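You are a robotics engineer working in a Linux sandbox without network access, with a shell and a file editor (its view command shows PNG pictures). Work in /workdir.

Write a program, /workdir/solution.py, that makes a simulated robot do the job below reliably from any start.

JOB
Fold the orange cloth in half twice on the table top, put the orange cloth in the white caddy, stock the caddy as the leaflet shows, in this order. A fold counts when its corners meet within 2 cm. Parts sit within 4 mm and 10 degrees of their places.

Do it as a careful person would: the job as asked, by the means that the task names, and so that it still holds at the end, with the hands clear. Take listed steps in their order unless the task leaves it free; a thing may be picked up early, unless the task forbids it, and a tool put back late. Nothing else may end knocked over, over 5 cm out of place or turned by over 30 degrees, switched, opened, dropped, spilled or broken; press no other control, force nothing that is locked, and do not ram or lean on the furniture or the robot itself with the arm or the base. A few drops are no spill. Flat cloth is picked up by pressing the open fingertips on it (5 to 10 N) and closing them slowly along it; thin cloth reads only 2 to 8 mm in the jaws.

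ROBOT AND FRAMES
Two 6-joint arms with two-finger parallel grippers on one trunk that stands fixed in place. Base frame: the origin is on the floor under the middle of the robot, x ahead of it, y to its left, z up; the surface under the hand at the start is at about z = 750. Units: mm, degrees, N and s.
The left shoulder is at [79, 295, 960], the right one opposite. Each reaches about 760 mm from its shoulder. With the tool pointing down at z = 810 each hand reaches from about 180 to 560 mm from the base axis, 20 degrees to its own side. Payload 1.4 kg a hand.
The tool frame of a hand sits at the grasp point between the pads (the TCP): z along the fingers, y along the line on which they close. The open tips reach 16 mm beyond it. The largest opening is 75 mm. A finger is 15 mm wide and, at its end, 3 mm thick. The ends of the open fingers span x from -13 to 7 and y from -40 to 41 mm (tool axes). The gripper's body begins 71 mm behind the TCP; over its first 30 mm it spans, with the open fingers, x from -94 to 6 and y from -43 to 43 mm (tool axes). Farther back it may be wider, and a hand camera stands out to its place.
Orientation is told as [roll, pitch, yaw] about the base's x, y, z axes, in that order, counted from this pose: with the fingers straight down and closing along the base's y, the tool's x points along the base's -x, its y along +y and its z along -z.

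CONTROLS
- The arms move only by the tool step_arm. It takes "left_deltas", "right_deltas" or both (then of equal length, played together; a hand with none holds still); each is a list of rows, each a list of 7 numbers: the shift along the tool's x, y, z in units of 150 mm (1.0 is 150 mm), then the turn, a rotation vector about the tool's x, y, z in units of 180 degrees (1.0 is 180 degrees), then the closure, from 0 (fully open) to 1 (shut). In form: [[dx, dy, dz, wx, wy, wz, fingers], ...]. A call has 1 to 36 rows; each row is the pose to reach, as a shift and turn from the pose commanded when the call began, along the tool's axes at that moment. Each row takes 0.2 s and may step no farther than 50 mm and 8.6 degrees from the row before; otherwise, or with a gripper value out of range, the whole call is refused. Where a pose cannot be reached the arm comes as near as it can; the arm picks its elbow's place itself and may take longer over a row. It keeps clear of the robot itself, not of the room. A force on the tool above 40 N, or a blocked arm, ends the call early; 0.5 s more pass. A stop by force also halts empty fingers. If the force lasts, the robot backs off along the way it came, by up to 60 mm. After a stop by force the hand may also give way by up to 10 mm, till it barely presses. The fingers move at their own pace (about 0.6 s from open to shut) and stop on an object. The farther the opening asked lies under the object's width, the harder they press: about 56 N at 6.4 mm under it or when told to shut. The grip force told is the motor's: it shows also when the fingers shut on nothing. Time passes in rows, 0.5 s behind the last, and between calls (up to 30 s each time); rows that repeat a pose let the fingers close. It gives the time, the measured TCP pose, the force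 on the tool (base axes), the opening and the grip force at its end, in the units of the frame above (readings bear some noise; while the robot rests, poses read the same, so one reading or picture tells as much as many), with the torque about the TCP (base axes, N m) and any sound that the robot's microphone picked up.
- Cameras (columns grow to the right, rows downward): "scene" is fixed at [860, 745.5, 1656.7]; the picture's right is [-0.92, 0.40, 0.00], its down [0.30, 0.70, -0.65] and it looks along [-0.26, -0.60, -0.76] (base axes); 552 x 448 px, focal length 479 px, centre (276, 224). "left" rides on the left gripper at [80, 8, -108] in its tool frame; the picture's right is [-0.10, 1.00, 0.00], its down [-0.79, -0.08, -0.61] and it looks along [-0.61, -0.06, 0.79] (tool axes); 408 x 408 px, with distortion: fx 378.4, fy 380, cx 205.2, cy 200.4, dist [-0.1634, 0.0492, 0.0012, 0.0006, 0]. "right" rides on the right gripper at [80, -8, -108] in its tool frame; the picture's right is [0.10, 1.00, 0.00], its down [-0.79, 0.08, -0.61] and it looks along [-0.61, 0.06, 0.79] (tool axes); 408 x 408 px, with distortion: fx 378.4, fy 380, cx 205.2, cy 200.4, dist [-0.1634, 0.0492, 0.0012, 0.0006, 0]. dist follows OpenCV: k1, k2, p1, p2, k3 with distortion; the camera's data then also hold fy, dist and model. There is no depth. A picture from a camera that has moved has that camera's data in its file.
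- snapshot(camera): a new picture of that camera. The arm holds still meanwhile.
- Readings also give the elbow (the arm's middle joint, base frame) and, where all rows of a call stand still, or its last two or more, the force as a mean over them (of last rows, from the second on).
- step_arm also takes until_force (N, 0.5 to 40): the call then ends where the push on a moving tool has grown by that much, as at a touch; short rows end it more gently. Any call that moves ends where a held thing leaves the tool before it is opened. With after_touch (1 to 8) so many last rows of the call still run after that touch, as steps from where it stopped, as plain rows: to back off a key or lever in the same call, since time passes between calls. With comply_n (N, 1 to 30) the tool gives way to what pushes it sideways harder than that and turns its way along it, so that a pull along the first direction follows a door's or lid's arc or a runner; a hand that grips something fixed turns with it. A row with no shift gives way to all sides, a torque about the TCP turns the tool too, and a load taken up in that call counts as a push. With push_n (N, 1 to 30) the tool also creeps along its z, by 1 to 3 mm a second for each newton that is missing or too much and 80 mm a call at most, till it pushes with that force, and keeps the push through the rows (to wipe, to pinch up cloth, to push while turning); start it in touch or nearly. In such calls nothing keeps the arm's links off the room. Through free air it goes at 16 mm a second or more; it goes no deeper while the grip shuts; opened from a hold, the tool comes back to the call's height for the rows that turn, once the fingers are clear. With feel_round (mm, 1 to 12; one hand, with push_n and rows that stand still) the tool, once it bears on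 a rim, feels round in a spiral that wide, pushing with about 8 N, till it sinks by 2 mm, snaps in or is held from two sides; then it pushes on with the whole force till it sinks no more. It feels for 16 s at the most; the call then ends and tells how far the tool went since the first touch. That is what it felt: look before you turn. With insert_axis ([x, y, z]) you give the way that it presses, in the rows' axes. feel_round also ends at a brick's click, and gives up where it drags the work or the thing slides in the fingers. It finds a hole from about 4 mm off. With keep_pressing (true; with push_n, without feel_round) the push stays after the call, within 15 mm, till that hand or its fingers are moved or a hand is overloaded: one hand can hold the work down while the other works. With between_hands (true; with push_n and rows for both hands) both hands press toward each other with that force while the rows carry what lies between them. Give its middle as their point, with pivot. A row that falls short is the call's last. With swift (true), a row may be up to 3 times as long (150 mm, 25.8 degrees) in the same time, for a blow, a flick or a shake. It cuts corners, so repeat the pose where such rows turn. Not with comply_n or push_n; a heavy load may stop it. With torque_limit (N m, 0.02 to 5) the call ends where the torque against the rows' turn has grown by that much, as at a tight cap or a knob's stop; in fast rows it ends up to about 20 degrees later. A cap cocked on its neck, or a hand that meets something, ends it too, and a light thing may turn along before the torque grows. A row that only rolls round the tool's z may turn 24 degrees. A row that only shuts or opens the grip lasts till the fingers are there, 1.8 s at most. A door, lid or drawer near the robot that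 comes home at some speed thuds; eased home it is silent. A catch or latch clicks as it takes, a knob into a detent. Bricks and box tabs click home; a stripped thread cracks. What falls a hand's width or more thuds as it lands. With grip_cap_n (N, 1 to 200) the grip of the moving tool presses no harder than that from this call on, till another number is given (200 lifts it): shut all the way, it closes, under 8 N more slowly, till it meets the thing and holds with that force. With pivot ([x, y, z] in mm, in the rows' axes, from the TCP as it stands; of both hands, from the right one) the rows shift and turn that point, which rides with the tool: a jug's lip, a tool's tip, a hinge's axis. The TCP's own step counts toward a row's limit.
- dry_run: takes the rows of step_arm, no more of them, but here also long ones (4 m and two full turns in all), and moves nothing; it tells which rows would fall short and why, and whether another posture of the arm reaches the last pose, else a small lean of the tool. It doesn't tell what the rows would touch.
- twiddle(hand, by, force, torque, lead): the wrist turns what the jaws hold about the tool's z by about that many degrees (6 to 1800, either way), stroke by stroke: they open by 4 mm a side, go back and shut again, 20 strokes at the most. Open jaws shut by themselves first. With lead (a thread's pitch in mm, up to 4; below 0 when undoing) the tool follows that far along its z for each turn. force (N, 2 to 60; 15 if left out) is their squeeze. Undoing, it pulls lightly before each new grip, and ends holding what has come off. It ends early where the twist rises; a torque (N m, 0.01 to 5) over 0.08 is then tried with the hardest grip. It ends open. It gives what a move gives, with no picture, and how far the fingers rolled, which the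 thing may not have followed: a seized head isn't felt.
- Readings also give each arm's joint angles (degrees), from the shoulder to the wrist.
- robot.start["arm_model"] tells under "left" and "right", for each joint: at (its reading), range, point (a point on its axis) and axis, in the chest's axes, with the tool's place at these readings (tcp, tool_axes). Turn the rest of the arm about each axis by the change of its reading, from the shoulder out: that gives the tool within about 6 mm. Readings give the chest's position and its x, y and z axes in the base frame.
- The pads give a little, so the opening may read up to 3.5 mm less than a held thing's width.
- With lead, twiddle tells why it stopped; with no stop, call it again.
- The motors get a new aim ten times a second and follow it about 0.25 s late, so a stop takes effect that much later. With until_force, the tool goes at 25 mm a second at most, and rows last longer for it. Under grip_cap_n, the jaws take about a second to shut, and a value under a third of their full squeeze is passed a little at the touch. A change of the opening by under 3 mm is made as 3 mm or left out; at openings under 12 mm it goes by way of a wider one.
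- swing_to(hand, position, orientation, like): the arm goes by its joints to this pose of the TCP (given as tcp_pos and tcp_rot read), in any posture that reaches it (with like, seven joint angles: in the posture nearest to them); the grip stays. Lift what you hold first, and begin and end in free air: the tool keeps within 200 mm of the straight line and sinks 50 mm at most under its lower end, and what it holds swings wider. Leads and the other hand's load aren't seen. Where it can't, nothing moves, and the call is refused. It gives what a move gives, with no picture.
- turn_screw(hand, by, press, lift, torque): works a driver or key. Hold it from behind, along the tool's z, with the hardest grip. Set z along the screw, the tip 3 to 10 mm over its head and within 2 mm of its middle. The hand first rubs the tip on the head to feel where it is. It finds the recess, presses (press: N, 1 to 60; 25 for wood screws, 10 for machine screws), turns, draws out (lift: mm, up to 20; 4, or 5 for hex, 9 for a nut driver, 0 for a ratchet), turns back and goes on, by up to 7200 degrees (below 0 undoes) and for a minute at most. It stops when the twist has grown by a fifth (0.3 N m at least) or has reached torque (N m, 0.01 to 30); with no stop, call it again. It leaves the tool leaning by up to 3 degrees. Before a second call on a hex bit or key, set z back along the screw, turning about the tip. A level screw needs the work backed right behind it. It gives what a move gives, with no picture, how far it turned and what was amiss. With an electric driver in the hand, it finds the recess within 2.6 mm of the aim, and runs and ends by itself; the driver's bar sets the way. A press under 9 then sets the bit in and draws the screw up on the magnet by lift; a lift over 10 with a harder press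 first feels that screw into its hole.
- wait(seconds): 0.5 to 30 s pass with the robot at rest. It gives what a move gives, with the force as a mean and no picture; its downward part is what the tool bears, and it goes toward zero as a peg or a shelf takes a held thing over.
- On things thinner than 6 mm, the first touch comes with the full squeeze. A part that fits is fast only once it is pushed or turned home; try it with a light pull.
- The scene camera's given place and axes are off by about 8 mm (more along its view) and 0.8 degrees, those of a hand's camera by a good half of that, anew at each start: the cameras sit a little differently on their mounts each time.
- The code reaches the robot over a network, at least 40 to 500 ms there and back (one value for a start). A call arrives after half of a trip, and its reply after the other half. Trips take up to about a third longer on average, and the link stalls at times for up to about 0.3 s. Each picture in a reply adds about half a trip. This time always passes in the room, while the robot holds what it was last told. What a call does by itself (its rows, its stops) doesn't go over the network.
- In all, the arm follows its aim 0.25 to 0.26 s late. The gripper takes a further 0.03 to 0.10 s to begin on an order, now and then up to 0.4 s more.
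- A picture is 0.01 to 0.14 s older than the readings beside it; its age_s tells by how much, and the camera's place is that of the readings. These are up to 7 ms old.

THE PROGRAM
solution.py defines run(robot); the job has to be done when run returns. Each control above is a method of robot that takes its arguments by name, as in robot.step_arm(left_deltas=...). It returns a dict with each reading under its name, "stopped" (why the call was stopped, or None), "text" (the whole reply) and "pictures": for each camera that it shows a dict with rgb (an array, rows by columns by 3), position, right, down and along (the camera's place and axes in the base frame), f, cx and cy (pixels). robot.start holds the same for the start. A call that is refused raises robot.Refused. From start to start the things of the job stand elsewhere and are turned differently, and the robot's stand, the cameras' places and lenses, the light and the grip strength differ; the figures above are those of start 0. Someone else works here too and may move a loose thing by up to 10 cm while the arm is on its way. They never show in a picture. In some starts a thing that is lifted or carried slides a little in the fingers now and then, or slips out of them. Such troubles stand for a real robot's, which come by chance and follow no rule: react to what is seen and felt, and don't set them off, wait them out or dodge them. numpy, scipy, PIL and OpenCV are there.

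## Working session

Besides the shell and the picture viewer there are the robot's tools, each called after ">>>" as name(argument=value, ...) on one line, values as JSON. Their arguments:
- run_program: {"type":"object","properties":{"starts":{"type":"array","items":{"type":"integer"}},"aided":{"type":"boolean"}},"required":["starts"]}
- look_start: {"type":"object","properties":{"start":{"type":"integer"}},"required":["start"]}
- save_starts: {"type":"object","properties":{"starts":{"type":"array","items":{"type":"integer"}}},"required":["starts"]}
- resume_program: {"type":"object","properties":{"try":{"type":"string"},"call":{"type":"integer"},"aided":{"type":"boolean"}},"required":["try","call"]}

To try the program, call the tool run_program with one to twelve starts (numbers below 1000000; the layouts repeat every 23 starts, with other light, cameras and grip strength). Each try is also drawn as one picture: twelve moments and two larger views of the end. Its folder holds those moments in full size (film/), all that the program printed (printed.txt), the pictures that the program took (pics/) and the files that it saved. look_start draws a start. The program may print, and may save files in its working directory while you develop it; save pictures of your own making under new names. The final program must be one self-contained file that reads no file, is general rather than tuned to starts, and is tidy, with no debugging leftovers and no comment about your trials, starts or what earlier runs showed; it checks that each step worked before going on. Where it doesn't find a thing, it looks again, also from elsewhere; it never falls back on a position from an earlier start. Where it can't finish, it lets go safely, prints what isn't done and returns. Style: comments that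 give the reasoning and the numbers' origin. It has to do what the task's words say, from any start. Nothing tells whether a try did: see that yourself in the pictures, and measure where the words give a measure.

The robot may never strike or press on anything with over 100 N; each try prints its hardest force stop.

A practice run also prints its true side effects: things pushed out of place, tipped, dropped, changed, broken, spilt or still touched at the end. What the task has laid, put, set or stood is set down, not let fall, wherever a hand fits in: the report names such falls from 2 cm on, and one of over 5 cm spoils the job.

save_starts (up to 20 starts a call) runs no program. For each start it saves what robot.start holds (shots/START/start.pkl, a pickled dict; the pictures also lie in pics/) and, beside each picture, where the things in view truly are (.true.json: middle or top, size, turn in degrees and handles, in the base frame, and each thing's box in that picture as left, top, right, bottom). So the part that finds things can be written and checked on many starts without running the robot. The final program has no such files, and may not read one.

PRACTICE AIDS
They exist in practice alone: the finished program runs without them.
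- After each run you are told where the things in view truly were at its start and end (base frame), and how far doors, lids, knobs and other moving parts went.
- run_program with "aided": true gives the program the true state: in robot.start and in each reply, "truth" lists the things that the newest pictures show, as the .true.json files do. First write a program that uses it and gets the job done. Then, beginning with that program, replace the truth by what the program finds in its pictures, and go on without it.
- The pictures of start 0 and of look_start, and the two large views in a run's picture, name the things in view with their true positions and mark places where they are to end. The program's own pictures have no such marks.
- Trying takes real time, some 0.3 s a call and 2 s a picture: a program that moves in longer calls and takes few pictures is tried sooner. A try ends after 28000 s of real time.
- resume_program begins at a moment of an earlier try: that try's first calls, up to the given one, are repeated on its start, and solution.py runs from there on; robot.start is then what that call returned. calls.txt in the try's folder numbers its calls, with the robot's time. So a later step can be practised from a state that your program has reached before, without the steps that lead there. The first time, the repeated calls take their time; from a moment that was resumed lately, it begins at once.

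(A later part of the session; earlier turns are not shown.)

```bash
cd /workdir; for r in 043_start2514 061_start2550 043_start2527; do grep "## parts\|## check\|## scoop" runs/$r/log.txt | head -8 | cut -c1-520 | sed 's/array//g; s/  */ /g'; echo; done
```

```text
 39.8 c22 ## check spray 0.08 [573.6 265.3 3. ] [ 1.1 -12. 0. ] 3.0 0.0s
 39.8 c22 ## check spray 0.04 [568.6 263. 3. ] [ 3.1 -6.8 0. ] 3.0 0.0s
 39.8 c22 ## check spray 0.39 [587.7 102.4 15.5] [-2.5 -0.9 -3. ] 0.0 0.0s
 39.8 c22 ## check spray 0.47 [586.8 102.3 15.5] [-1.9 -0.2 -3. ] 0.0 0.0s
 39.8 c22 ## check refill bottle 0.65 [522.7 131.2 6. ] [-1.1 0.1 3. ] 6.0 0.0s
 39.8 c22 ## check refill bottle 0.72 [521.9 131.1 6. ] [-0.6 0.7 3. ] 6.0 0.0s
 39.8 c22 ## check water bottle 0.61 [524.5 66.4 6. ] [-0.1 -3.5 3. ] 6.0 0.0s
 39.8 c22 ## check water bottle 0.72 [524.1 66.2 6. ] [ 0. -3. 3.] 6.0 0.0s

 53.1 c23 ## check spray 0.43 [599.8 132.4 6. ] [-3.6 2.2 3. ] 6.0 0.0s
 53.1 c23 ## check spray 0.45 [598.8 134.9 6. ] [-1.1 3.2 3. ] 6.0 0.0s
 53.1 c23 ## check spray 0.04 [745. 214.5 18.5] [0.6 4.1 0. ] 3.0 0.0s
 53.1 c23 ## check spray 0.03 [747.8 214.7 18.5] [0.8 1.3 0. ] 3.0 0.0s
 53.1 c23 ## check refill bottle -1.0 [382. 228. 3.] [0. 0. 0.] 3.0 0.0s
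 53.1 c23 ## check refill bottle 0.03 [381.8 229.7 3. ] [1.7 0.2 0. ] 3.0 0.0s
 53.1 c23 ## check refill bottle 0.82 [457.2 118.3 18. ] [-1.2 -1.5 -3. ] 0.0 0.0s
 53.1 c23 ## check refill bottle 0.83 [457. 117. 18.] [-2.5 -1.2 -3. ] 0.0 0.0s

 53.1 c25 ## check spray 0.43 [592.8 135.6 6. ] [-0.4 1.2 3. ] 6.0 0.0s
 53.1 c25 ## check spray 0.49 [593.4 136.7 6. ] [0.7 0.6 3. ] 6.0 0.0s
 53.1 c25 ## check spray 0.1 [529.8 303.1 18.5] [2.6 5.1 0. ] 3.0 0.0s
 53.1 c25 ## check spray 0.18 [538.6 299.8 18.5] [-0.6 -3.8 0. ] 3.0 0.0s
 53.1 c25 ## check refill bottle 0.17 [576.5 131.1 3. ] [ 7.1 -2.4 0. ] 3.0 0.0s
 53.1 c25 ## check refill bottle 0.18 [578.6 123.5 3. ] [-0.4 -4.6 0. ] 3.0 0.0s
 53.1 c25 ## check refill bottle 0.75 [452.8 121.9 18. ] [-1.4 -1. -3. ] 0.0 0.0s
 53.1 c25 ## check refill bottle 0.88 [453.4 121.1 18. ] [-2.2 -1.7 -3. ] 0.0 0.0s
```

```bash
cd /workdir; wc -l src/*.py; cat src/70_cloth.py
```

```text
   172 src/10_geometry.py
   216 src/20_arm.py
   194 src/25_shape.py
   150 src/30_view.py
   132 src/40_caddy.py
   258 src/50_survey.py
   244 src/60_parts.py
   400 src/65_kit.py
   587 src/70_cloth.py
   242 src/80_stock.py
   103 src/90_run.py
  2698 total


# ------------------------------------------------------------------ seeing the cloth

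CLOTH, LAYER = 246.0, 6.0    # its side and its thickness
LEFT, RIGHT, NEAR, FAR = -1, 1, -1, 1


def cloth_rim(view, room, top):
    """The outline of a cloth that is `top` high: points (x, y) in the room's frame, and their outward normals."""
    mask = cv2.morphologyEx(orange(view) * view.clear, cv2.MORPH_OPEN, np.ones((3, 3)))
    mask = cv2.morphologyEx(mask, cv2.MORPH_CLOSE, np.ones((11, 11))).astype(np.uint8)    # the dark gaps between layers
    contours = cv2.findContours(mask, cv2.RETR_EXTERNAL, cv2.CHAIN_APPROX_NONE)[0]
    rim = [np.zeros((0, 4))]

    def outward(points):
        return unit(np.roll(points, -5, 0) - np.roll(points, 5, 0)) @ vec((0, 1), (-1, 0))

    for contour in contours:
        if cv2.contourArea(contour) > max(300, 0.2 * max(map(cv2.contourArea, contours))):
            spots = contour[:, 0] + 0.5 * outward(contour[:, 0].astype(float))
            # The camera sees the foot of an edge that faces it, and the top of one that faces away.
            foot, brink = [room.local(view.on_level(spots, TABLE_Z + z))[:, :2] for z in (2, top - 2)]
            normals = -outward(foot)
            facing = (normals * (room.local(view.pose[0])[:2] - foot)).sum(1) > 0
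            rim.append(np.c_[np.where(facing[:, None], foot, brink), normals][view.shows(spots + 4 * outward(spots))])
    return np.hsplit(np.vstack(rim), 2)


def cloth_corner(rim, side, end=NEAR):
    """Where a side's edge and the near or far edge of an outline meet, or None."""
    points, normals = rim
    if len(points) < 30:
        return None
    tip = points[(points @ (side, end)).argmax()]
    lines = []
    for out in ((0, end), (side, 0)):
        on = points[(normals @ out > 0.8) & (abs(norm(points - tip) - 29) < 25)]
        if len(on) < 10 or norm(np.ptp(on, axis=0)) < 14:
            return None
        lines.append(cv2.fitLine(on.astype(np.float32), cv2.DIST_HUBER, 0.7, 0.01, 0.001).reshape(2, 2))
    (a, on_a), (b, on_b) = lines
    if abs(a @ b) > 0.6:
        return None
    corner = on_a + a * np.linalg.solve(np.c_[a, -b], on_b - on_a)[0]
    return corner.astype(float) if norm(corner - tip) < 20 else None


def along_rim(rim, corner, distance, reach):
    """The point on the line of an outline's near edge at `distance` to the right of a corner, or None. The
    line is fitted to what lies within `reach` of that corner."""
    offsets = rim[0][rim[1][:, 1] < -0.8] - corner
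    offsets = offsets[(abs(offsets[:, 1]) < 0.35 * abs(offsets[:, 0]) + 3) & (norm(offsets) < reach)]
    if len(offsets) < 20 or np.ptp(offsets[:, 0]) < 40:
        return None
    way = cv2.fitLine(offsets.astype(np.float32), cv2.DIST_HUBER, 0.7, 0.01, 0.001)[:2, 0]
    return corner + distance * way * np.sign(way[0])


# ------------------------------------------------------------------ folding the cloth

# Pinched up from the flat, the cloth comes with a pleat of any depth, too uncertain for corners that are to
# meet. So it is slid a little over the table's edge and taken by its faces. A finger needs 13 mm of it;
# from 20 mm on, it droops.
OVERHANG = 16.0
INSET = 22.0    # mm from a corner to the fingers that hold it, as a rule
LEAST_GAP = {1: 1.8, 2: 4.15, 4: 7.4}    # squeezed, so many layers read more than this
PRESS = 4.0     # N on the cloth, to slide it
CLOTH_LEFT = CADDY_HALF + 17    # where its left edge is to be: beside the caddy, far from the parts


class Cloth:
    """Both folds bring the corners to the table's near edge, where a hand can take them again.
    A hand's `jaws` are (slant, lean, camera): see `axes`."""

    def __init__(self, kit):
        self.kit, self.survey, self.room = kit, kit.survey, kit.room
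        self.hands = {LEFT: self.survey.arms["left"], RIGHT: self.survey.arms["right"]}
        self.layers = 1
        self.open_side = None    # where all four corners lie after the second fold
        self.corners = vec((CLOTH_LEFT, 0), (CLOTH_LEFT + CLOTH, 0))    # the near ones, left and right
        self.outline = None    # as last measured
        self.hooks = {}    # by arm: the held corner from the fingertips, as the cloth lay when it was taken
        self.turned_side = RIGHT    # the end that the second fold turns over
        self.inset = INSET
        self.thin_grips = 0    # how often the fingers have missed a layer at this step

    @property
    def top(self):
        return self.layers * LAYER

    @property
    def overhang(self):
        """Of two layers the upper one lies a little farther in, and must overhang too."""
        return OVERHANG + 3 * (self.layers == 2) + 3 * min(self.thin_grips, 2)

    def corner(self, side):
        return self.corners[(side + 1) // 2]

    def grip_spot(self, side):
        return self.corner(side) + unit(self.corner(-side) - self.corner(side)) * self.inset

    def tip(self, arm):
        return self.room.local(fingertips(arm))

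    def past(self, view):
        """A view without the parts and the other hand."""
        other = self.room.other(self.survey.arms[view.side])
        return view.without(np.vstack([self.kit.balls(), body(other, other.pose, other.gap)]))

    def rim(self, view):
        return cloth_rim(self.past(view), self.room, self.top)

    def near_corners(self, rim):
        """By side, those that an outline shows. The second crease is a wide loop and makes no corner."""
        sides = (LEFT, RIGHT) if self.layers < 4 else (self.open_side,)
        seen = {side: corner for side in sides if (corner := cloth_corner(rim, side)) is not None}
        if self.layers == 4 and seen:
            seen[-self.open_side] = along_rim(rim, seen[self.open_side], -self.open_side * CLOTH / 2, 80)
        return {side: corner for side, corner in seen.items() if corner is not None}

    def measure(self, depth=60):
        """Looks for the near corners and the outline up to `depth` mm in. It looks from before the edge,
        where the lowest layer, whose height is known, makes the outline."""
        width = CLOTH / (2 if self.layers == 4 else 1)
        aims, found, views = self.corners, {}, []
        for attempt in range(6):
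            points = self.room.at(*(aims[:, None] + grid((-20, 20), (-10, depth))).reshape(-1, 2).T)
            arms = sorted(self.kit.arms, key=lambda arm: norm(points.mean(0) - TURRET[arm.side]))
            self.room.park(arms[1])
            views.append(self.survey.look(arms[0], points, 130 + 0.85 * width + 40 * attempt, earlier=views,
                                          slope=unit(self.room.frame[1] @ (0, 0.1 * self.layers, -1))))
            self.survey.see_edge(views[-1])
            rim = self.rim(views[-1])
            found.update(self.near_corners(rim))
            if len(found) == 2 and abs(norm(found[RIGHT] - found[LEFT]) - width) < 25 + 10 * attempt:
                self.corners, self.outline = vec(found[LEFT], found[RIGHT]), rim[0]
                return
            # Look again where the cloth was seen, or farther along.
            aims = vec(*np.percentile(rim[0], (3, 97), axis=0)) if len(rim[0]) else aims + (150 * (-1) ** attempt, 50)
            aims[:, 1] = aims[:, 1].min()
        raise Trouble("the cloth's corners were not found")

    def has_moved(self, arm):
        """Whether a new picture misses the outline where it was."""
        view = self.past(self.survey.picture(arm))
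        view.clear = cv2.erode(view.clear, np.ones((15, 15)), borderValue=0)
        old = self.outline[self.outline[:, 1] > 0]    # what overhangs may droop, and looks different from each side
        steep = unit(view.pose[0] - self.room.at(*old.T))[:, 2] > 0.6
        old = old[view.shows(view.project(self.room.at(*old.T))) & steep][::3]
        new = np.vstack([self.rim(self.survey.update(view))[0], (0, 0)])
        return len(old) > 10 and np.median(norm(old[:, None] - new).min(1)) > 12 + self.top / 2

    def choose(self, options):
        """For one arm or both: of many ways, those that suit best together. An arm's ways are given as their
        costs and their stages, each stage as (poses by way and moment, gap, weight, names of what to ignore).
        Returns the total cost and the ways' numbers by arm."""
        best, balls, costs = {}, [], []
        for arm, (cost, *stages) in options.items():
            for poses, _, weight, *_ in stages:
                rooms = joint_room(arm.joints(poses))
                cost = cost + weight * (np.maximum(20 - rooms, 0) ** 2 / 500 + np.maximum(6 - rooms, 0) ** 2).sum((1, 2))
            tried = np.argsort(cost)[:250]
            for poses, gap, weight, *but in stages:
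                cost[tried] += weight * self.room.strain(arm, chosen(poses, tried), gap, (self.room.other(arm).side, *but)).sum(1) / 3
            best[arm] = tried[np.argsort(cost[tried])[:25]]
            balls.append(np.hstack([body(arm, chosen(poses, best[arm]), gap)[..., len(FINGER_BALLS):, :] for poses, gap, *_ in stages]))
            costs.append(cost[best[arm]])
        total = costs[0]
        if len(options) == 2:
            total = costs[0][:, None] + costs[1] + [(crowding(one, balls[1]) ** 2).sum((1, 2)) / 3 for one in balls[0]]
        return total.min(), {arm: best[arm][i] for arm, i in zip(best, np.unravel_index(total.argmin(), total.shape))}

    def approach(self, poses, openings):
        if len(poses) == 1:
            self.room.park(self.room.other(next(iter(poses))))
        for number, arm in enumerate(sorted(poses, key=lambda arm: apart(arm.pose, poses[arm])[0])):
            self.room.travel(arm, poses[arm], opening=openings[arm], ask=number == 0)

    def drag(self, starts, ends):
        """Presses shut fingertips on the cloth at one or two places, and slides these to their ends."""
        turns = grid(range(-60, 61, 30), range(-10, 31, 10), range(-105, 106, 15))

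        def option(arm, i):
            points = self.room.at(*vec(starts[i], starts[i], ends[i]).T, self.top + vec(35, -4, -4))
            axes = tool(arm.bearing(points[1]) + turns[:, 0], turns[:, 1], turns[:, 2])
            return (turns[:, 1] / 25) ** 2 + (turns[:, 0] / 100) ** 2, (placed(points, axes[:, None]), 0, 1)

        teams = [self.kit.arms] if len(starts) == 2 else [[arm] for arm in self.kit.arms]
        teams = [{arm: option(arm, i) for i, arm in enumerate(team)} for team in teams]
        (_, numbers), team = min(((self.choose(team), team) for team in teams), key=lambda pair: pair[0][0])
        hovers, presses = [{arm: chosen(team[arm][1][0], (numbers[arm], moment)) for arm in team} for moment in (0, 1)]
        self.approach(hovers, dict.fromkeys(team, 0))
        if any(self.has_moved(arm) for arm in team):
            return
        glide({arm: [shifted(pose, 12 * Z), pose, arm.leaning(pose, FINGERTIPS, -PRESS * Z)]
               for arm, pose in presses.items()}, 45, free=False)
        shifts = {arm: self.room.at(*end) - self.room.at(*start) for arm, start, end in zip(team, starts, ends)}
        goals = {arm: fingertips(arm) + shift for arm, shift in shifts.items()}
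        # The soft arm lags by 10 to 20 mm. It is led on bit by bit, as too much overhang cannot be undone.
        glide({arm: [arm.leaning(placed(goals[arm], presses[arm][1]), FINGERTIPS, PRESS * (0.2 * unit(shift) - Z))]
               for arm, shift in shifts.items()}, 45, free=False)
        inward = self.room.frame[1][:, 1]
        for _ in range(6):
            rests = {arm: at_height(goals[arm] - fingertips(arm), 0) for arm in team}
            if max(abs(rest @ inward) for rest in rests.values()) < 1.6:
                break
            glide({arm: [shifted(arm.pose, 0.7 * rest + np.clip(rest @ inward, -1.5, 1.5) * inward)]
                   for arm, rest in rests.items()}, 30, free=False, onward=True)
        glide({arm: [arm.leaning(arm.pose, FINGERTIPS, -PRESS * Z)] for arm in team}, 60, free=False)
        glide({arm: [shifted(arm.pose, 10 * Z), shifted(arm.pose, 60 * Z)] for arm in team}, 70)

    def bring(self, sides):
        """Slides the cloth until it overhangs the edge at the sides that are to be taken."""
        taken = np.isin((LEFT, RIGHT), sides)
        for attempt in range(7):
            self.measure()
            along, width = unit(self.corners[1] - self.corners[0]), norm(self.corners[1] - self.corners[0])
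            if self.layers == 4:    # one hand is all that fits
                shares, goals = vec(0.5), self.corners - (0, self.grip_spot(*sides)[1] + OVERHANG)
            else:
                shares, goals = vec(0.15, 0.85), np.c_[CLOTH_LEFT + vec(0, width), np.where(taken, -self.overhang, -4)]
            off, slacks = abs(goals - self.corners), np.where(taken, 3.5, 10)
            if (off[:, 1] < slacks + 0.5 * attempt).all() and off[:, 0].mean() < 10 + 5 * attempt:
                return
            starts, ends = [corners[0] + np.outer(shares, corners[1] - corners[0]) for corners in (self.corners, goals)]
            inward = np.maximum(16 - np.minimum(starts, ends)[:, 1:], 25)    # the fingers stay over the table
            self.drag(starts + inward * (-along[1], along[0]), ends + inward * (0, 1))
        raise Trouble("the cloth could not be slid to the table's edge")

    def axes(self, jaws):
        """Tool axes with one finger above the other: they point into the table, `slant` degrees from the
        vertical, and `lean` to the right along their pads. The `camera` is on that side of them."""
        slant, lean, camera = np.moveaxis(np.asarray(jaws, float), -1, 0)
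        return self.room.frame[1] @ about(X, slant) @ about(-Y, lean) @ about(Z, 90 + 90 * camera) @ FINGERS_DOWN

    def jaws(self, axes, camera):
        """The reverse of `axes`. A roll of the fingers shows as a camera's side that is not quite whole."""
        slant, lean, roll = Rotation.from_matrix(self.room.frame[1].T @ axes @ FINGERS_DOWN).as_euler("XYZ", degrees=True)
        return vec(slant, -lean, camera + wrap(roll - 90 - 90 * camera) / 90)

    def jaw_pose(self, points, gaps, jaws):
        """The poses that bring the lower fingertip to points in the room's frame."""
        axes = self.axes(jaws)
        anchors = FINGERTIPS + (np.sign(jaws[..., 2]) * gaps / 2)[..., None] * Y
        return placed(carried(self.room.frame, points), axes, anchors)

    @property
    def headroom(self):
        """How high the upper finger stays: the creases are loops, and raise the layers near them."""
        return 1.25 * self.top + 7

    def scoop_way(self, side, slant):
        """Rows (x, y, z, gap) for the lower fingertip: from above, down past the overhang, in under it, up, and
        only then to the table's edge. The upper one stays off the cloth to the last, or it would rake more in."""
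< truncated lines 269-368 >
...hooks)
        if arms:
            self.lead([{arm: ((max(self.tip(arm)[0], CLOTH_LEFT), 0, self.top + 12), arm.pose[1]) for arm in arms}], 60)
            grip({arm: [40] * 2 for arm in arms})
            self.unhook()
            glide({arm: [backed(arm.pose, 45), shifted(backed(arm.pose, 45), 30 * Z)] for arm in arms}, 60)

    def unhook(self):
        for arm in self.hooks:
            arm.load = NO_LOAD
        self.hooks = {}

    def rim_below(self, arm, camera):
        """The outline of what lies under a hand that holds the cloth, which hides all beyond its lower finger."""
        view = self.survey.picture(arm)
        self.survey.see_edge(view, 8, 1)
        a, b = view.project(carried(arm.pose, vec((0, 16 * camera, 200), (0, 16 * camera, -20))))
        beside = (np.dstack(np.meshgrid(*map(np.arange, view.size))) - a) @ vec(b[1] - a[1], a[0] - b[0]) * camera > 0
        view.clear = view.clear * beside
        return self.rim(view)

    def let_go(self, cameras, steepest=90):
        """Draws the lower fingers out from under the laid edge; wide open, the upper ones stay off it. The cloth
        would ride along on a flat finger, so the slant may be brought down to `steepest` meanwhile."""
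        rows = vec((0, 0, 0, 0), (0, -4, 2, 20), (0, -16, 3, 48), (0, -38, 5, 48), (0, -52, 50, 48))
        ways = {arm: np.r_[self.tip(arm), arm.gap] + rows for arm in self.hooks}
        like, jaws = {arm: arm.pose for arm in ways}, {arm: [self.jaws(arm.pose[1], cameras[arm])] for arm in ways}
        self.unhook()
        for row, share in enumerate((0.7, 1, 1, 1), 1):
            poses = {arm: self.jaw_pose(way[row, :3], way[row, 3], jaws[arm][0] - share * max(jaws[arm][0][0] - steepest, 0) * X)
                     for arm, way in ways.items()}
            like = self.room.contrive({arm: (carried(pose, FINGERTIPS), pose[1]) for arm, pose in poses.items()}, rows[row, 3], like)
            for arm, pose in like.items():
                jaws[arm].append(self.jaws(pose[1], cameras[arm]))
        self.trace(ways, jaws, 45, free=False)

    def above(self, takes, corners, middle, inward, up, slant=None):
        """A wish for `carry`: the held corners that far toward the middle, inward and up from the lying ones.
        `takes` gives by arm the side of its lying corner and its jaws."""
        return {arm: (np.r_[corners[side] + (-side * (abs(self.hooks[arm][0]) + middle), inward - self.hooks[arm][1]), self.top + up],
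                      self.axes((slant or jaws[0], *jaws[1:]))) for arm, (side, jaws) in takes.items()}

    def seek(self, takes, expected, looks):
        """The lying corners by side, as far as they are seen from the `looks` above their expected places."""
        seen = {}
        for look in looks:
            self.carry([self.above(takes, expected | seen, *look)], 70)
            rims = {side: self.rim_below(arm, jaws[2]) for arm, (side, jaws) in takes.items()}
            for side, rim in rims.items():
                corner = cloth_corner(rim, side)
                if corner is not None and norm(corner - expected[side]) < 55:
                    seen[side] = corner
            if len(seen) == 1 < len(takes):    # the other one lies along the edge
                (side, corner), = seen.items()
                corner = along_rim([*map(np.vstack, zip(*rims.values()))], corner, -side * (CLOTH - 5), CLOTH)
                seen.update({} if corner is None else {-side: corner})
            if len(seen) == len(takes):
                break
        return seen

    def lay(self, takes, corners, way):
        """Brings the held corners down on the lying ones and lets go."""
        self.carry([self.above(takes, corners, *row) for row in way], 45)
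        self.carry([self.above(takes, corners, *way[-1])], 45)    # the soft arm may have stayed short
        self.let_go({arm: jaws[2] for arm, (_, jaws) in takes.items()}, 32)
        self.layers, self.thin_grips = 2 * self.layers, 0
        for side, place in corners.items():
            self.corner(side)[:] = place

    def first_fold(self):
        """The far corners are out of the hands' reach. So the cloth is lifted by its near ones and trailed
        onto the table, its far corners ending at the edge; then the held ones are brought back onto them."""
        # Rows (y, z, slant). Hung clear of the table, the cloth comes up over the edge taut and straight.
        way = vec((-12, 45, 27), (-45, 235, 27), (-45, 110, 27), (30, 100, 27), (100, 100, 27), (178, 110, 27),
                  (135, 85, 27), (70, 68, 20), (22, 15, 27))
        # The right end is laid nearer to the robot, where a hand has more freedom; but a part may be in its way.
        self.layers = 2
        self.turned_side = LEFT if 1.5 * self.plan_turn(LEFT)[0] + 3 < self.plan_turn(RIGHT)[0] else RIGHT
        self.layers, self.inset = 1, INSET
        for attempt in range(5):
            self.bring((LEFT, RIGHT))
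            options, choices = {}, {}
            for side, arm in self.hands.items():
                jaws, costs, scoop = self.scooping(side)
                points = np.c_[np.full(len(way), self.grip_spot(side)[0]), way[:, :2]]
                choices[arm], options[arm] = jaws, (costs, *scoop, self.carrying(points[2:], way[2:, 2], jaws))
            numbers = self.choose(options)[1]
            if self.scoop({arm: (side, choices[arm][numbers[arm]]) for side, arm in self.hands.items()}, attempt == 0):
                break
        else:
            raise Trouble("the cloth's corners could not be taken")
        takes = {arm: (side, np.r_[27, choices[arm][numbers[arm], 1:]]) for side, arm in self.hands.items()}
        xs = {side: self.tip(arm)[0] - side for side, arm in self.hands.items()}
        higher, expected = dict.fromkeys(xs, 0), {side: vec(self.corner(side)[0], 0) for side in xs}

        def trail(rows, speed):
            self.carry([{arm: ((xs[side], y, z + higher[side] * (y > 150)), self.axes(jaws))
                         for arm, (side, jaws) in takes.items()} for y, z, _ in rows], speed)

        trail(way[:1], 60)
        trail(way[1:3], 110)
        trail(way[3:7], 85)
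        for again in (True, True, False):
            seen = self.seek(takes, expected, [(0, 72, 66, 9), (0, 45, 62, 9), (0, 18, 50, 9)])
            # A corner that still overhangs droops, and looks nearer to the edge than it is: it is drawn farther in.
            ys = {side: seen[side][1] if side in seen else -20 for side in xs}
            if min(ys.values()) > -8 or not again:
                break
            higher = {side: higher[side] + np.clip(1.2 * (10 - ys[side]), 0, 35) for side in xs}
            trail(way[[6, 5, 6]], 85)
        # Turning an end over will shift its two layers by 15 mm inward and 8 mm along; half of that is laid in
        # the other way. Let go, the corners come to lie 30 mm from the fingertips' place, square to the crease,
        # 2 mm to the right, and the right one 5 mm inward.
        lying = expected | seen
        shift = 3 * self.turned_side - 2 - 30 * unit(lying[RIGHT] - lying[LEFT])[1]
        aims = {side: corner + (shift, 7 * (side == self.turned_side) - 5 * (side == RIGHT)) for side, corner in lying.items()}
        # The crease rolls on as far as it is ever pulled, and not back: the first row is just taut.
        self.lay(takes, aims, [(0, 42, 62, 9), (0, 15, 22), (0, 8, 6)])
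        if not self.corners_meet():
            self.layers = 1    # hung by the corners that stick out, it will be flat again
            raise Trouble("the first fold's corners do not meet")

    def corners_meet(self):
        """Layers that are 2 cm apart make the outline about as much larger than the folded cloth. It is seen a
        few mm too large in any case, and too small where a hand hides it."""
        self.measure(140)
        sides = np.sort(cv2.minAreaRect(self.outline.astype(np.float32))[1])
        return (sides < (CLOTH / 2 + 17, CLOTH * 2 / self.layers + 17 + 12 * (self.layers == 2))).all()

    def turning(self, side, jaws, slants):
        """The fingertips' points, and the axes for these jaws and laying slants, that turn this side's end over.
        The hand turns with the cloth and only bends it; a twist would swing the lying half round."""
        shares = np.arange(1, 7) / 8
        start, end = np.r_[self.grip_spot(side) + (0, OVERHANG), 8], np.r_[self.grip_spot(-side) + (0, OVERHANG), 40]
        # The fingers go round the crease, a little within the length of the end that they hold.
        points = start + np.outer(0.5 - 0.5 * np.cos(np.pi * shares), end - start) + np.outer(np.sin(np.pi * shares), (97 - self.inset) * Z)
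        points[:, 1] += (0, 0, 5, 15, 25, 35)
        rolled = self.room.frame[1] @ about(Y, -side * 180 * shares) @ self.room.frame[1].T
        bent = jaws[..., None, :] + (180 - slants - jaws[..., 0])[..., None, None] * shares[:, None] * X
        return points, rolled @ self.axes(bent)

    def laying_height(self, jaws):
        """Of the fingertips over the lying cloth: 8 mm, or what a leaning finger needs to keep its heel (the
        outermost of FINGER_BALLS) off the table."""
        up = self.axes(jaws)[..., 2, :]
        heel = up @ (vec(-92, 0, -61) - FINGERTIPS) - 14 * abs(up[..., 1]) - 12
        return np.maximum(8, 5 - heel - self.top)

    def rolling(self, side):
        """Plans to turn the end at this side over onto the other. Returns the cost, the arm, the jaws that take
        the end and those that lay it. The steeper these are, the less flat the end comes to lie."""
        jaws, costs, scoop = self.scooping(side, (-side,))    # the camera passes under the hand
        number, slants = grid(range(len(jaws)), range(30, 71, 10)).astype(int).T
        skew = heading(self.corners[1] - self.corners[0])
        laying = np.c_[slants, np.clip(-jaws[number, 1] - 2 * skew, -42, 42), -jaws[number, 2]]
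        heights = self.laying_height(laying)
        costs = costs[number] + ((70 - slants) / 20) ** 2 + (heights / 12) ** 2
        points = np.r_[self.grip_spot(-side), self.top] + vec((0, 14, 0), (0, -20, 0), (0, 52, 40)) + heights[:, None, None] * Z
        over, axes = self.turning(side, jaws[number], slants)
        stages = (*[(chosen(poses, number), *rest) for poses, *rest in scoop],
                  (placed(self.room.at(*over.T), axes), 8, 0.3, "beam"),    # a slight lean lifts the camera over that
                  self.carrying(points, np.c_[slants, slants, 0 * slants + 25], laying))
        cost, numbers = min((self.choose({arm: (costs, *stages)}) for arm in self.kit.arms), key=lambda pair: pair[0])
        (arm, best), = numbers.items()
        return cost, arm, jaws[number[best]], laying[best]

    def plan_turn(self, side):
        """Where the robot's body or a part is in the hand's way, the end is taken farther from its corner."""
        plans = {}
        for inset in (INSET, INSET + 9, INSET + 18):
            self.inset = inset
            plans[inset] = self.rolling(side)
        self.inset = min(plans, key=lambda inset: plans[inset][0] * (1 + (inset - INSET) / 40) + (inset - INSET) / 2)
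        return plans[self.inset]

    def second_fold(self):
        """One hand takes an end by its two corners and turns it over onto the other end."""
        side = self.turned_side
        for attempt in range(5):
            self.bring((side,))
            _, arm, jaws, laying = self.plan_turn(side)
            if self.scoop({arm: (side, jaws)}, attempt == 0):
                break
        else:
            raise Trouble("the folded cloth's end could not be taken")
        self.carry([{arm: wish} for wish in zip(*self.turning(side, jaws, laying[0]))], 75)
        # The end's far corner hangs down and sticks where it first touches. So the end is carried 45 mm too far
        # inward, and trailed back into place.
        takes, expected = {arm: (-side, laying)}, {-side: self.corner(-side) - (8 * side, 0)}
        seen = self.seek(takes, expected, [(10, 32, 50, 25), (10, 38, 55, 10), (25, 28, 55, 15)])
        # A steep hand drags the lying half out with it. The top layer is left 5 mm inward, as it will slip
        # outward by 10 mm when the stack is bent in the hand.
        up = self.laying_height(laying)
        self.lay(takes, expected | seen, [(3, 13, up + 19, (laying[0] + 25) / 2), (0, -6 - (70 - laying[0]) / 2, up)])
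        self.corner(side)[:] = self.corner(-side) + (side * CLOTH / 2, 0)
        self.open_side = -side

    def put_in(self):
        """Takes the folded cloth by its near edge and lays it in the caddy's tray."""
        side, self.inset = self.open_side, 45    # four layers hang straight only if held near the middle
        # It is laid in the tray's middle if a hand reaches that. Rows (y, z, slant) from there: once the hanging
        # edge touches, the hand moves back well ahead of it, or the lower half would fold under. A flat hand
        # bends the layers least, and so shifts them least.
        places = self.room.local(carried(self.survey.caddy, grid(vec(0, 20, 40) + 16 * side, [-48], [TRAY_FLOOR])))
        way = np.c_[np.zeros(5), vec((88, 134, 50), (85, 100, 55), (45, 84, 60), (15, 55, 62), (0, 25, 62))]
        for attempt in range(5):
            self.bring((side,))
            jaws, costs, scoop = self.scooping(side)
            number, place = grid(range(len(jaws)), range(len(places))).astype(int).T
            stages = (*[(chosen(poses, number), *rest) for poses, *rest in scoop],
                      self.carrying(places[place, None] + way[1::3, :3], way[1::3, 3], jaws[number]))
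            (arm, best), = min((self.choose({arm: (costs[number] + 0.3 * place, *stages)}) for arm in self.kit.arms),
                               key=lambda pair: pair[0])[1].items()
            jaws, place = jaws[number[best]], places[place[best]]
            if self.scoop({arm: (side, jaws)}, attempt == 0):
                break
        else:
            raise Trouble("the folded cloth could not be taken")
        x = self.tip(arm)[0]
        self.carry([{arm: (point, self.axes(jaws))} for point in ((x, 2, 45), (x, 10, 135))], 70)
        for rows, speed in ((way[:1], 110), (way[1:], 55)):
            self.carry([{arm: (place + row[:3], self.axes((row[3], *jaws[1:])))} for row in rows], speed)
        self.let_go({arm: jaws[2]}, 35)

    def is_in(self):
        """Whether the cloth's outline lies within the tray. From now on the hands keep clear of it there."""
        view = self.survey.look(self.hands[LEFT], self.survey.caddy_corners(), 320)
        self.survey.see_caddy(view, 30)
        rim = self.room.at(*self.rim(view)[0].T, TRAY_RIM)
        self.room.things["cloth"] = np.c_[rim, np.full(len(rim), 6)][::12]
        x, y, _ = ((rim - self.survey.caddy[0]) @ self.survey.caddy[1]).T
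        inside = (abs(x) < CADDY_HALF + 8) & (y > TRAY_BACK - 8) & (y < BLOCK_FRONT + 12)
        return inside.sum() > max(100, 0.9 * len(rim))
```

```bash
cd /workdir; sed -n 265,372p src/70_cloth.py
```

```text
        jaws = grid(range(25, 56, 5), range(-50, 51, 10), cameras)
        jaws = jaws[FULL_GAP * np.sin(np.radians(jaws[:, 0])) > self.headroom + 10]
        way = self.scoop_way(side, jaws[:, 0])[:, [0, 2, 3, 6], :3]
        costs = ((jaws[:, 0] - 38 - self.top / 2) / 15) ** 2 + (jaws[:, 1] / 40) ** 4
        return jaws, costs, [(self.jaw_pose(way[:, :3], 70, jaws[:, None]), 70, 1),
                             (self.jaw_pose(way[:, 3:], 30, jaws[:, None]), 30, 1),
                             (self.jaw_pose(way[:, 3:], 4, jaws[:, None]), 4, 1)]

    def carrying(self, points, slants, jaws):
        """The stage for `choose` in which shut jaws are at these points and slants. It weighs less, for
        `carry` can lean them."""
        jaws = np.stack(np.broadcast_arrays(slants, jaws[:, 1:2], jaws[:, 2:]), -1)
        return self.jaw_pose(points, 0, jaws), 8, 0.7

    def trace(self, ways, jaws, speed, free=True):
        """Takes each lower fingertip through its rows (x, y, z, gap), the fingers in step with the arm. Its
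        jaws are the same throughout, or given for each row."""
        ways = {arm: np.c_[way, np.broadcast_to(jaws[arm], (len(way), 3))] for arm, way in ways.items()}
        steps = abs(np.diff([*ways.values()], axis=1))
        spans = np.max([norm(steps[..., :3]), steps[..., 3] / 3, norm(steps[..., 4:6])], (0, 1))
        marks = np.r_[0, np.cumsum(np.ceil(spans / (0.2 * speed)))]
        where = np.r_[1:marks[-1] + 1, marks[-1]]
        paths, openings = {}, {}
        for arm, way in ways.items():
            rows = np.stack([np.interp(where, marks, column) for column in way.T], 1)
            paths[arm] = list(zip(*self.jaw_pose(rows[:, :3], rows[:, 3], rows[:, 4:])))
            openings[arm] = np.interp(where - 1, marks, way[:, 3])    # the arm follows a row later than they do
        return drive(paths, free, openings=openings)

    def scoop(self, takes, wary):
        """Takes the near edge by its faces; `takes` gives (side, jaws) by arm. Returns whether all are held.
        A close look refines the corners. If it disagrees with their measure, a `wary` hand does not try."""
        jaws = {arm: one for arm, (_, one) in takes.items()}

        def ways():
            return {arm: self.scoop_way(side, one[0]) for arm, (side, one) in takes.items()}

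        self.approach({arm: self.jaw_pose(way[0, :3], way[0, 3], jaws[arm]) for arm, way in ways().items()},
                      {arm: way[0, 3] for arm, way in ways().items()})
        for arm, (side, _) in takes.items():
            view, measured, wanted = self.survey.picture(arm), self.corners.copy(), (self.grip_spot(side)[0], -self.overhang)
            self.survey.see_edge(view, 8, 1)
            seen = self.near_corners(self.rim(view))
            for one in seen if self.layers == 4 else {side} & set(seen):
                self.corner(one)[:] = seen[one]
            if side not in seen or (abs(self.grip_spot(side) - wanted) > (15, 8)).any():
                self.corners = measured
                if wary and side in seen or self.has_moved(arm):
                    return False
        stopped = (self.trace({arm: way[:3] for arm, way in ways().items()}, jaws, 80)
                   or self.trace({arm: way[2:] for arm, way in ways().items()}, jaws, 35))
        if not stopped:
            # The lower finger lifts a stack against the upper one, which would rake its top layer outward.
            lift = (0, 0, 2, 0) + (self.top - LAYER) * vec(0, 0.25, 1, 0)
            self.trace({arm: np.vstack([way[-1], way[-1] * (1, 1, 1, 0) + lift]) for arm, way in ways().items()},
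                       jaws, 30, free=False)
            grip({arm: [0, 0] for arm in takes}, grip_cap_n=200)
        gaps = vec(*[arm.gap for arm in takes])
        thin = not stopped and gaps.min() < LEAST_GAP[self.layers] - 0.25 * self.thin_grips
        self.thin_grips += thin
        # More than half its thickness is a turned corner or the table.
        if not stopped and not thin and gaps.max() < self.top / 2 + 2:
            for arm, (side, _) in takes.items():
                self.hooks[arm] = vec(self.corner(side)[0], self.grip_spot(side)[1]) - self.tip(arm)[:2]
                arm.load = vec((*FINGERTIPS, 3))
            return True
        self.trace({arm: np.vstack([np.r_[self.tip(arm), arm.gap], way[-1:0:-1]]) for arm, way in ways().items()}, jaws, 50)
        return False

    def lead(self, wishes, speed):
        """Takes the holding hands' fingertips through (point, axes) by arm, leaning them where they must."""
        like, ways = {arm: arm.pose for arm in self.hooks}, {arm: [] for arm in self.hooks}
        last = {arm: (fingertips(arm), arm.pose[1]) for arm in self.hooks}
        for wish in wishes:
            wish = {arm: (self.room.at(*point), axes) for arm, (point, axes) in wish.items()}
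            steps = int(max(apart(last[arm], wish[arm])[0] for arm in wish) / 45) + 1
            for step in range(1, steps + 1):
                like = self.room.contrive({arm: blend(last[arm], wish[arm], step / steps) for arm in wish}, 4, like)
                for arm, pose in like.items():
                    ways[arm].append(pose)
            last = wish
        return glide(ways, speed)

    def carry(self, wishes, speed):
        stopped = self.lead(wishes, speed) and self.lead(wishes[-1:], speed / 2)
        if stopped or min(arm.gap for arm in self.hooks) < 1:
            raise Trouble(f"the cloth could not be carried: {stopped or 'it slipped out'}")

    def after_trouble(self):
        """Lays down near the edge what the hands still hold."""
        arms = list(self.hooks)
        if arms:
            self.lead([{arm: ((max(self.tip(arm)[0], CLOTH_LEFT), 0, self.top + 12), arm.pose[1]) for arm in arms}], 60)
            grip({arm: [40] * 2 for arm in arms})
            self.unhook()
            glide({arm: [backed(arm.pose, 45), shifted(backed(arm.pose, 45), 30 * Z)] for arm in arms}, 60)

    def unhook(self):
        for arm in self.hooks:
            arm.load = NO_LOAD
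        self.hooks = {}

    def rim_below(self, arm, camera):
        """The outline of what lies under a hand that holds the cloth, which hides all beyond its lower finger."""
        view = self.survey.picture(arm)
        self.survey.see_edge(view, 8, 1)
        a, b = view.project(carried(arm.pose, vec((0, 16 * camera, 200), (0, 16 * camera, -20))))
        beside = (np.dstack(np.meshgrid(*map(np.arange, view.size))) - a) @ vec(b[1] - a[1], a[0] - b[0]) * camera > 0
```

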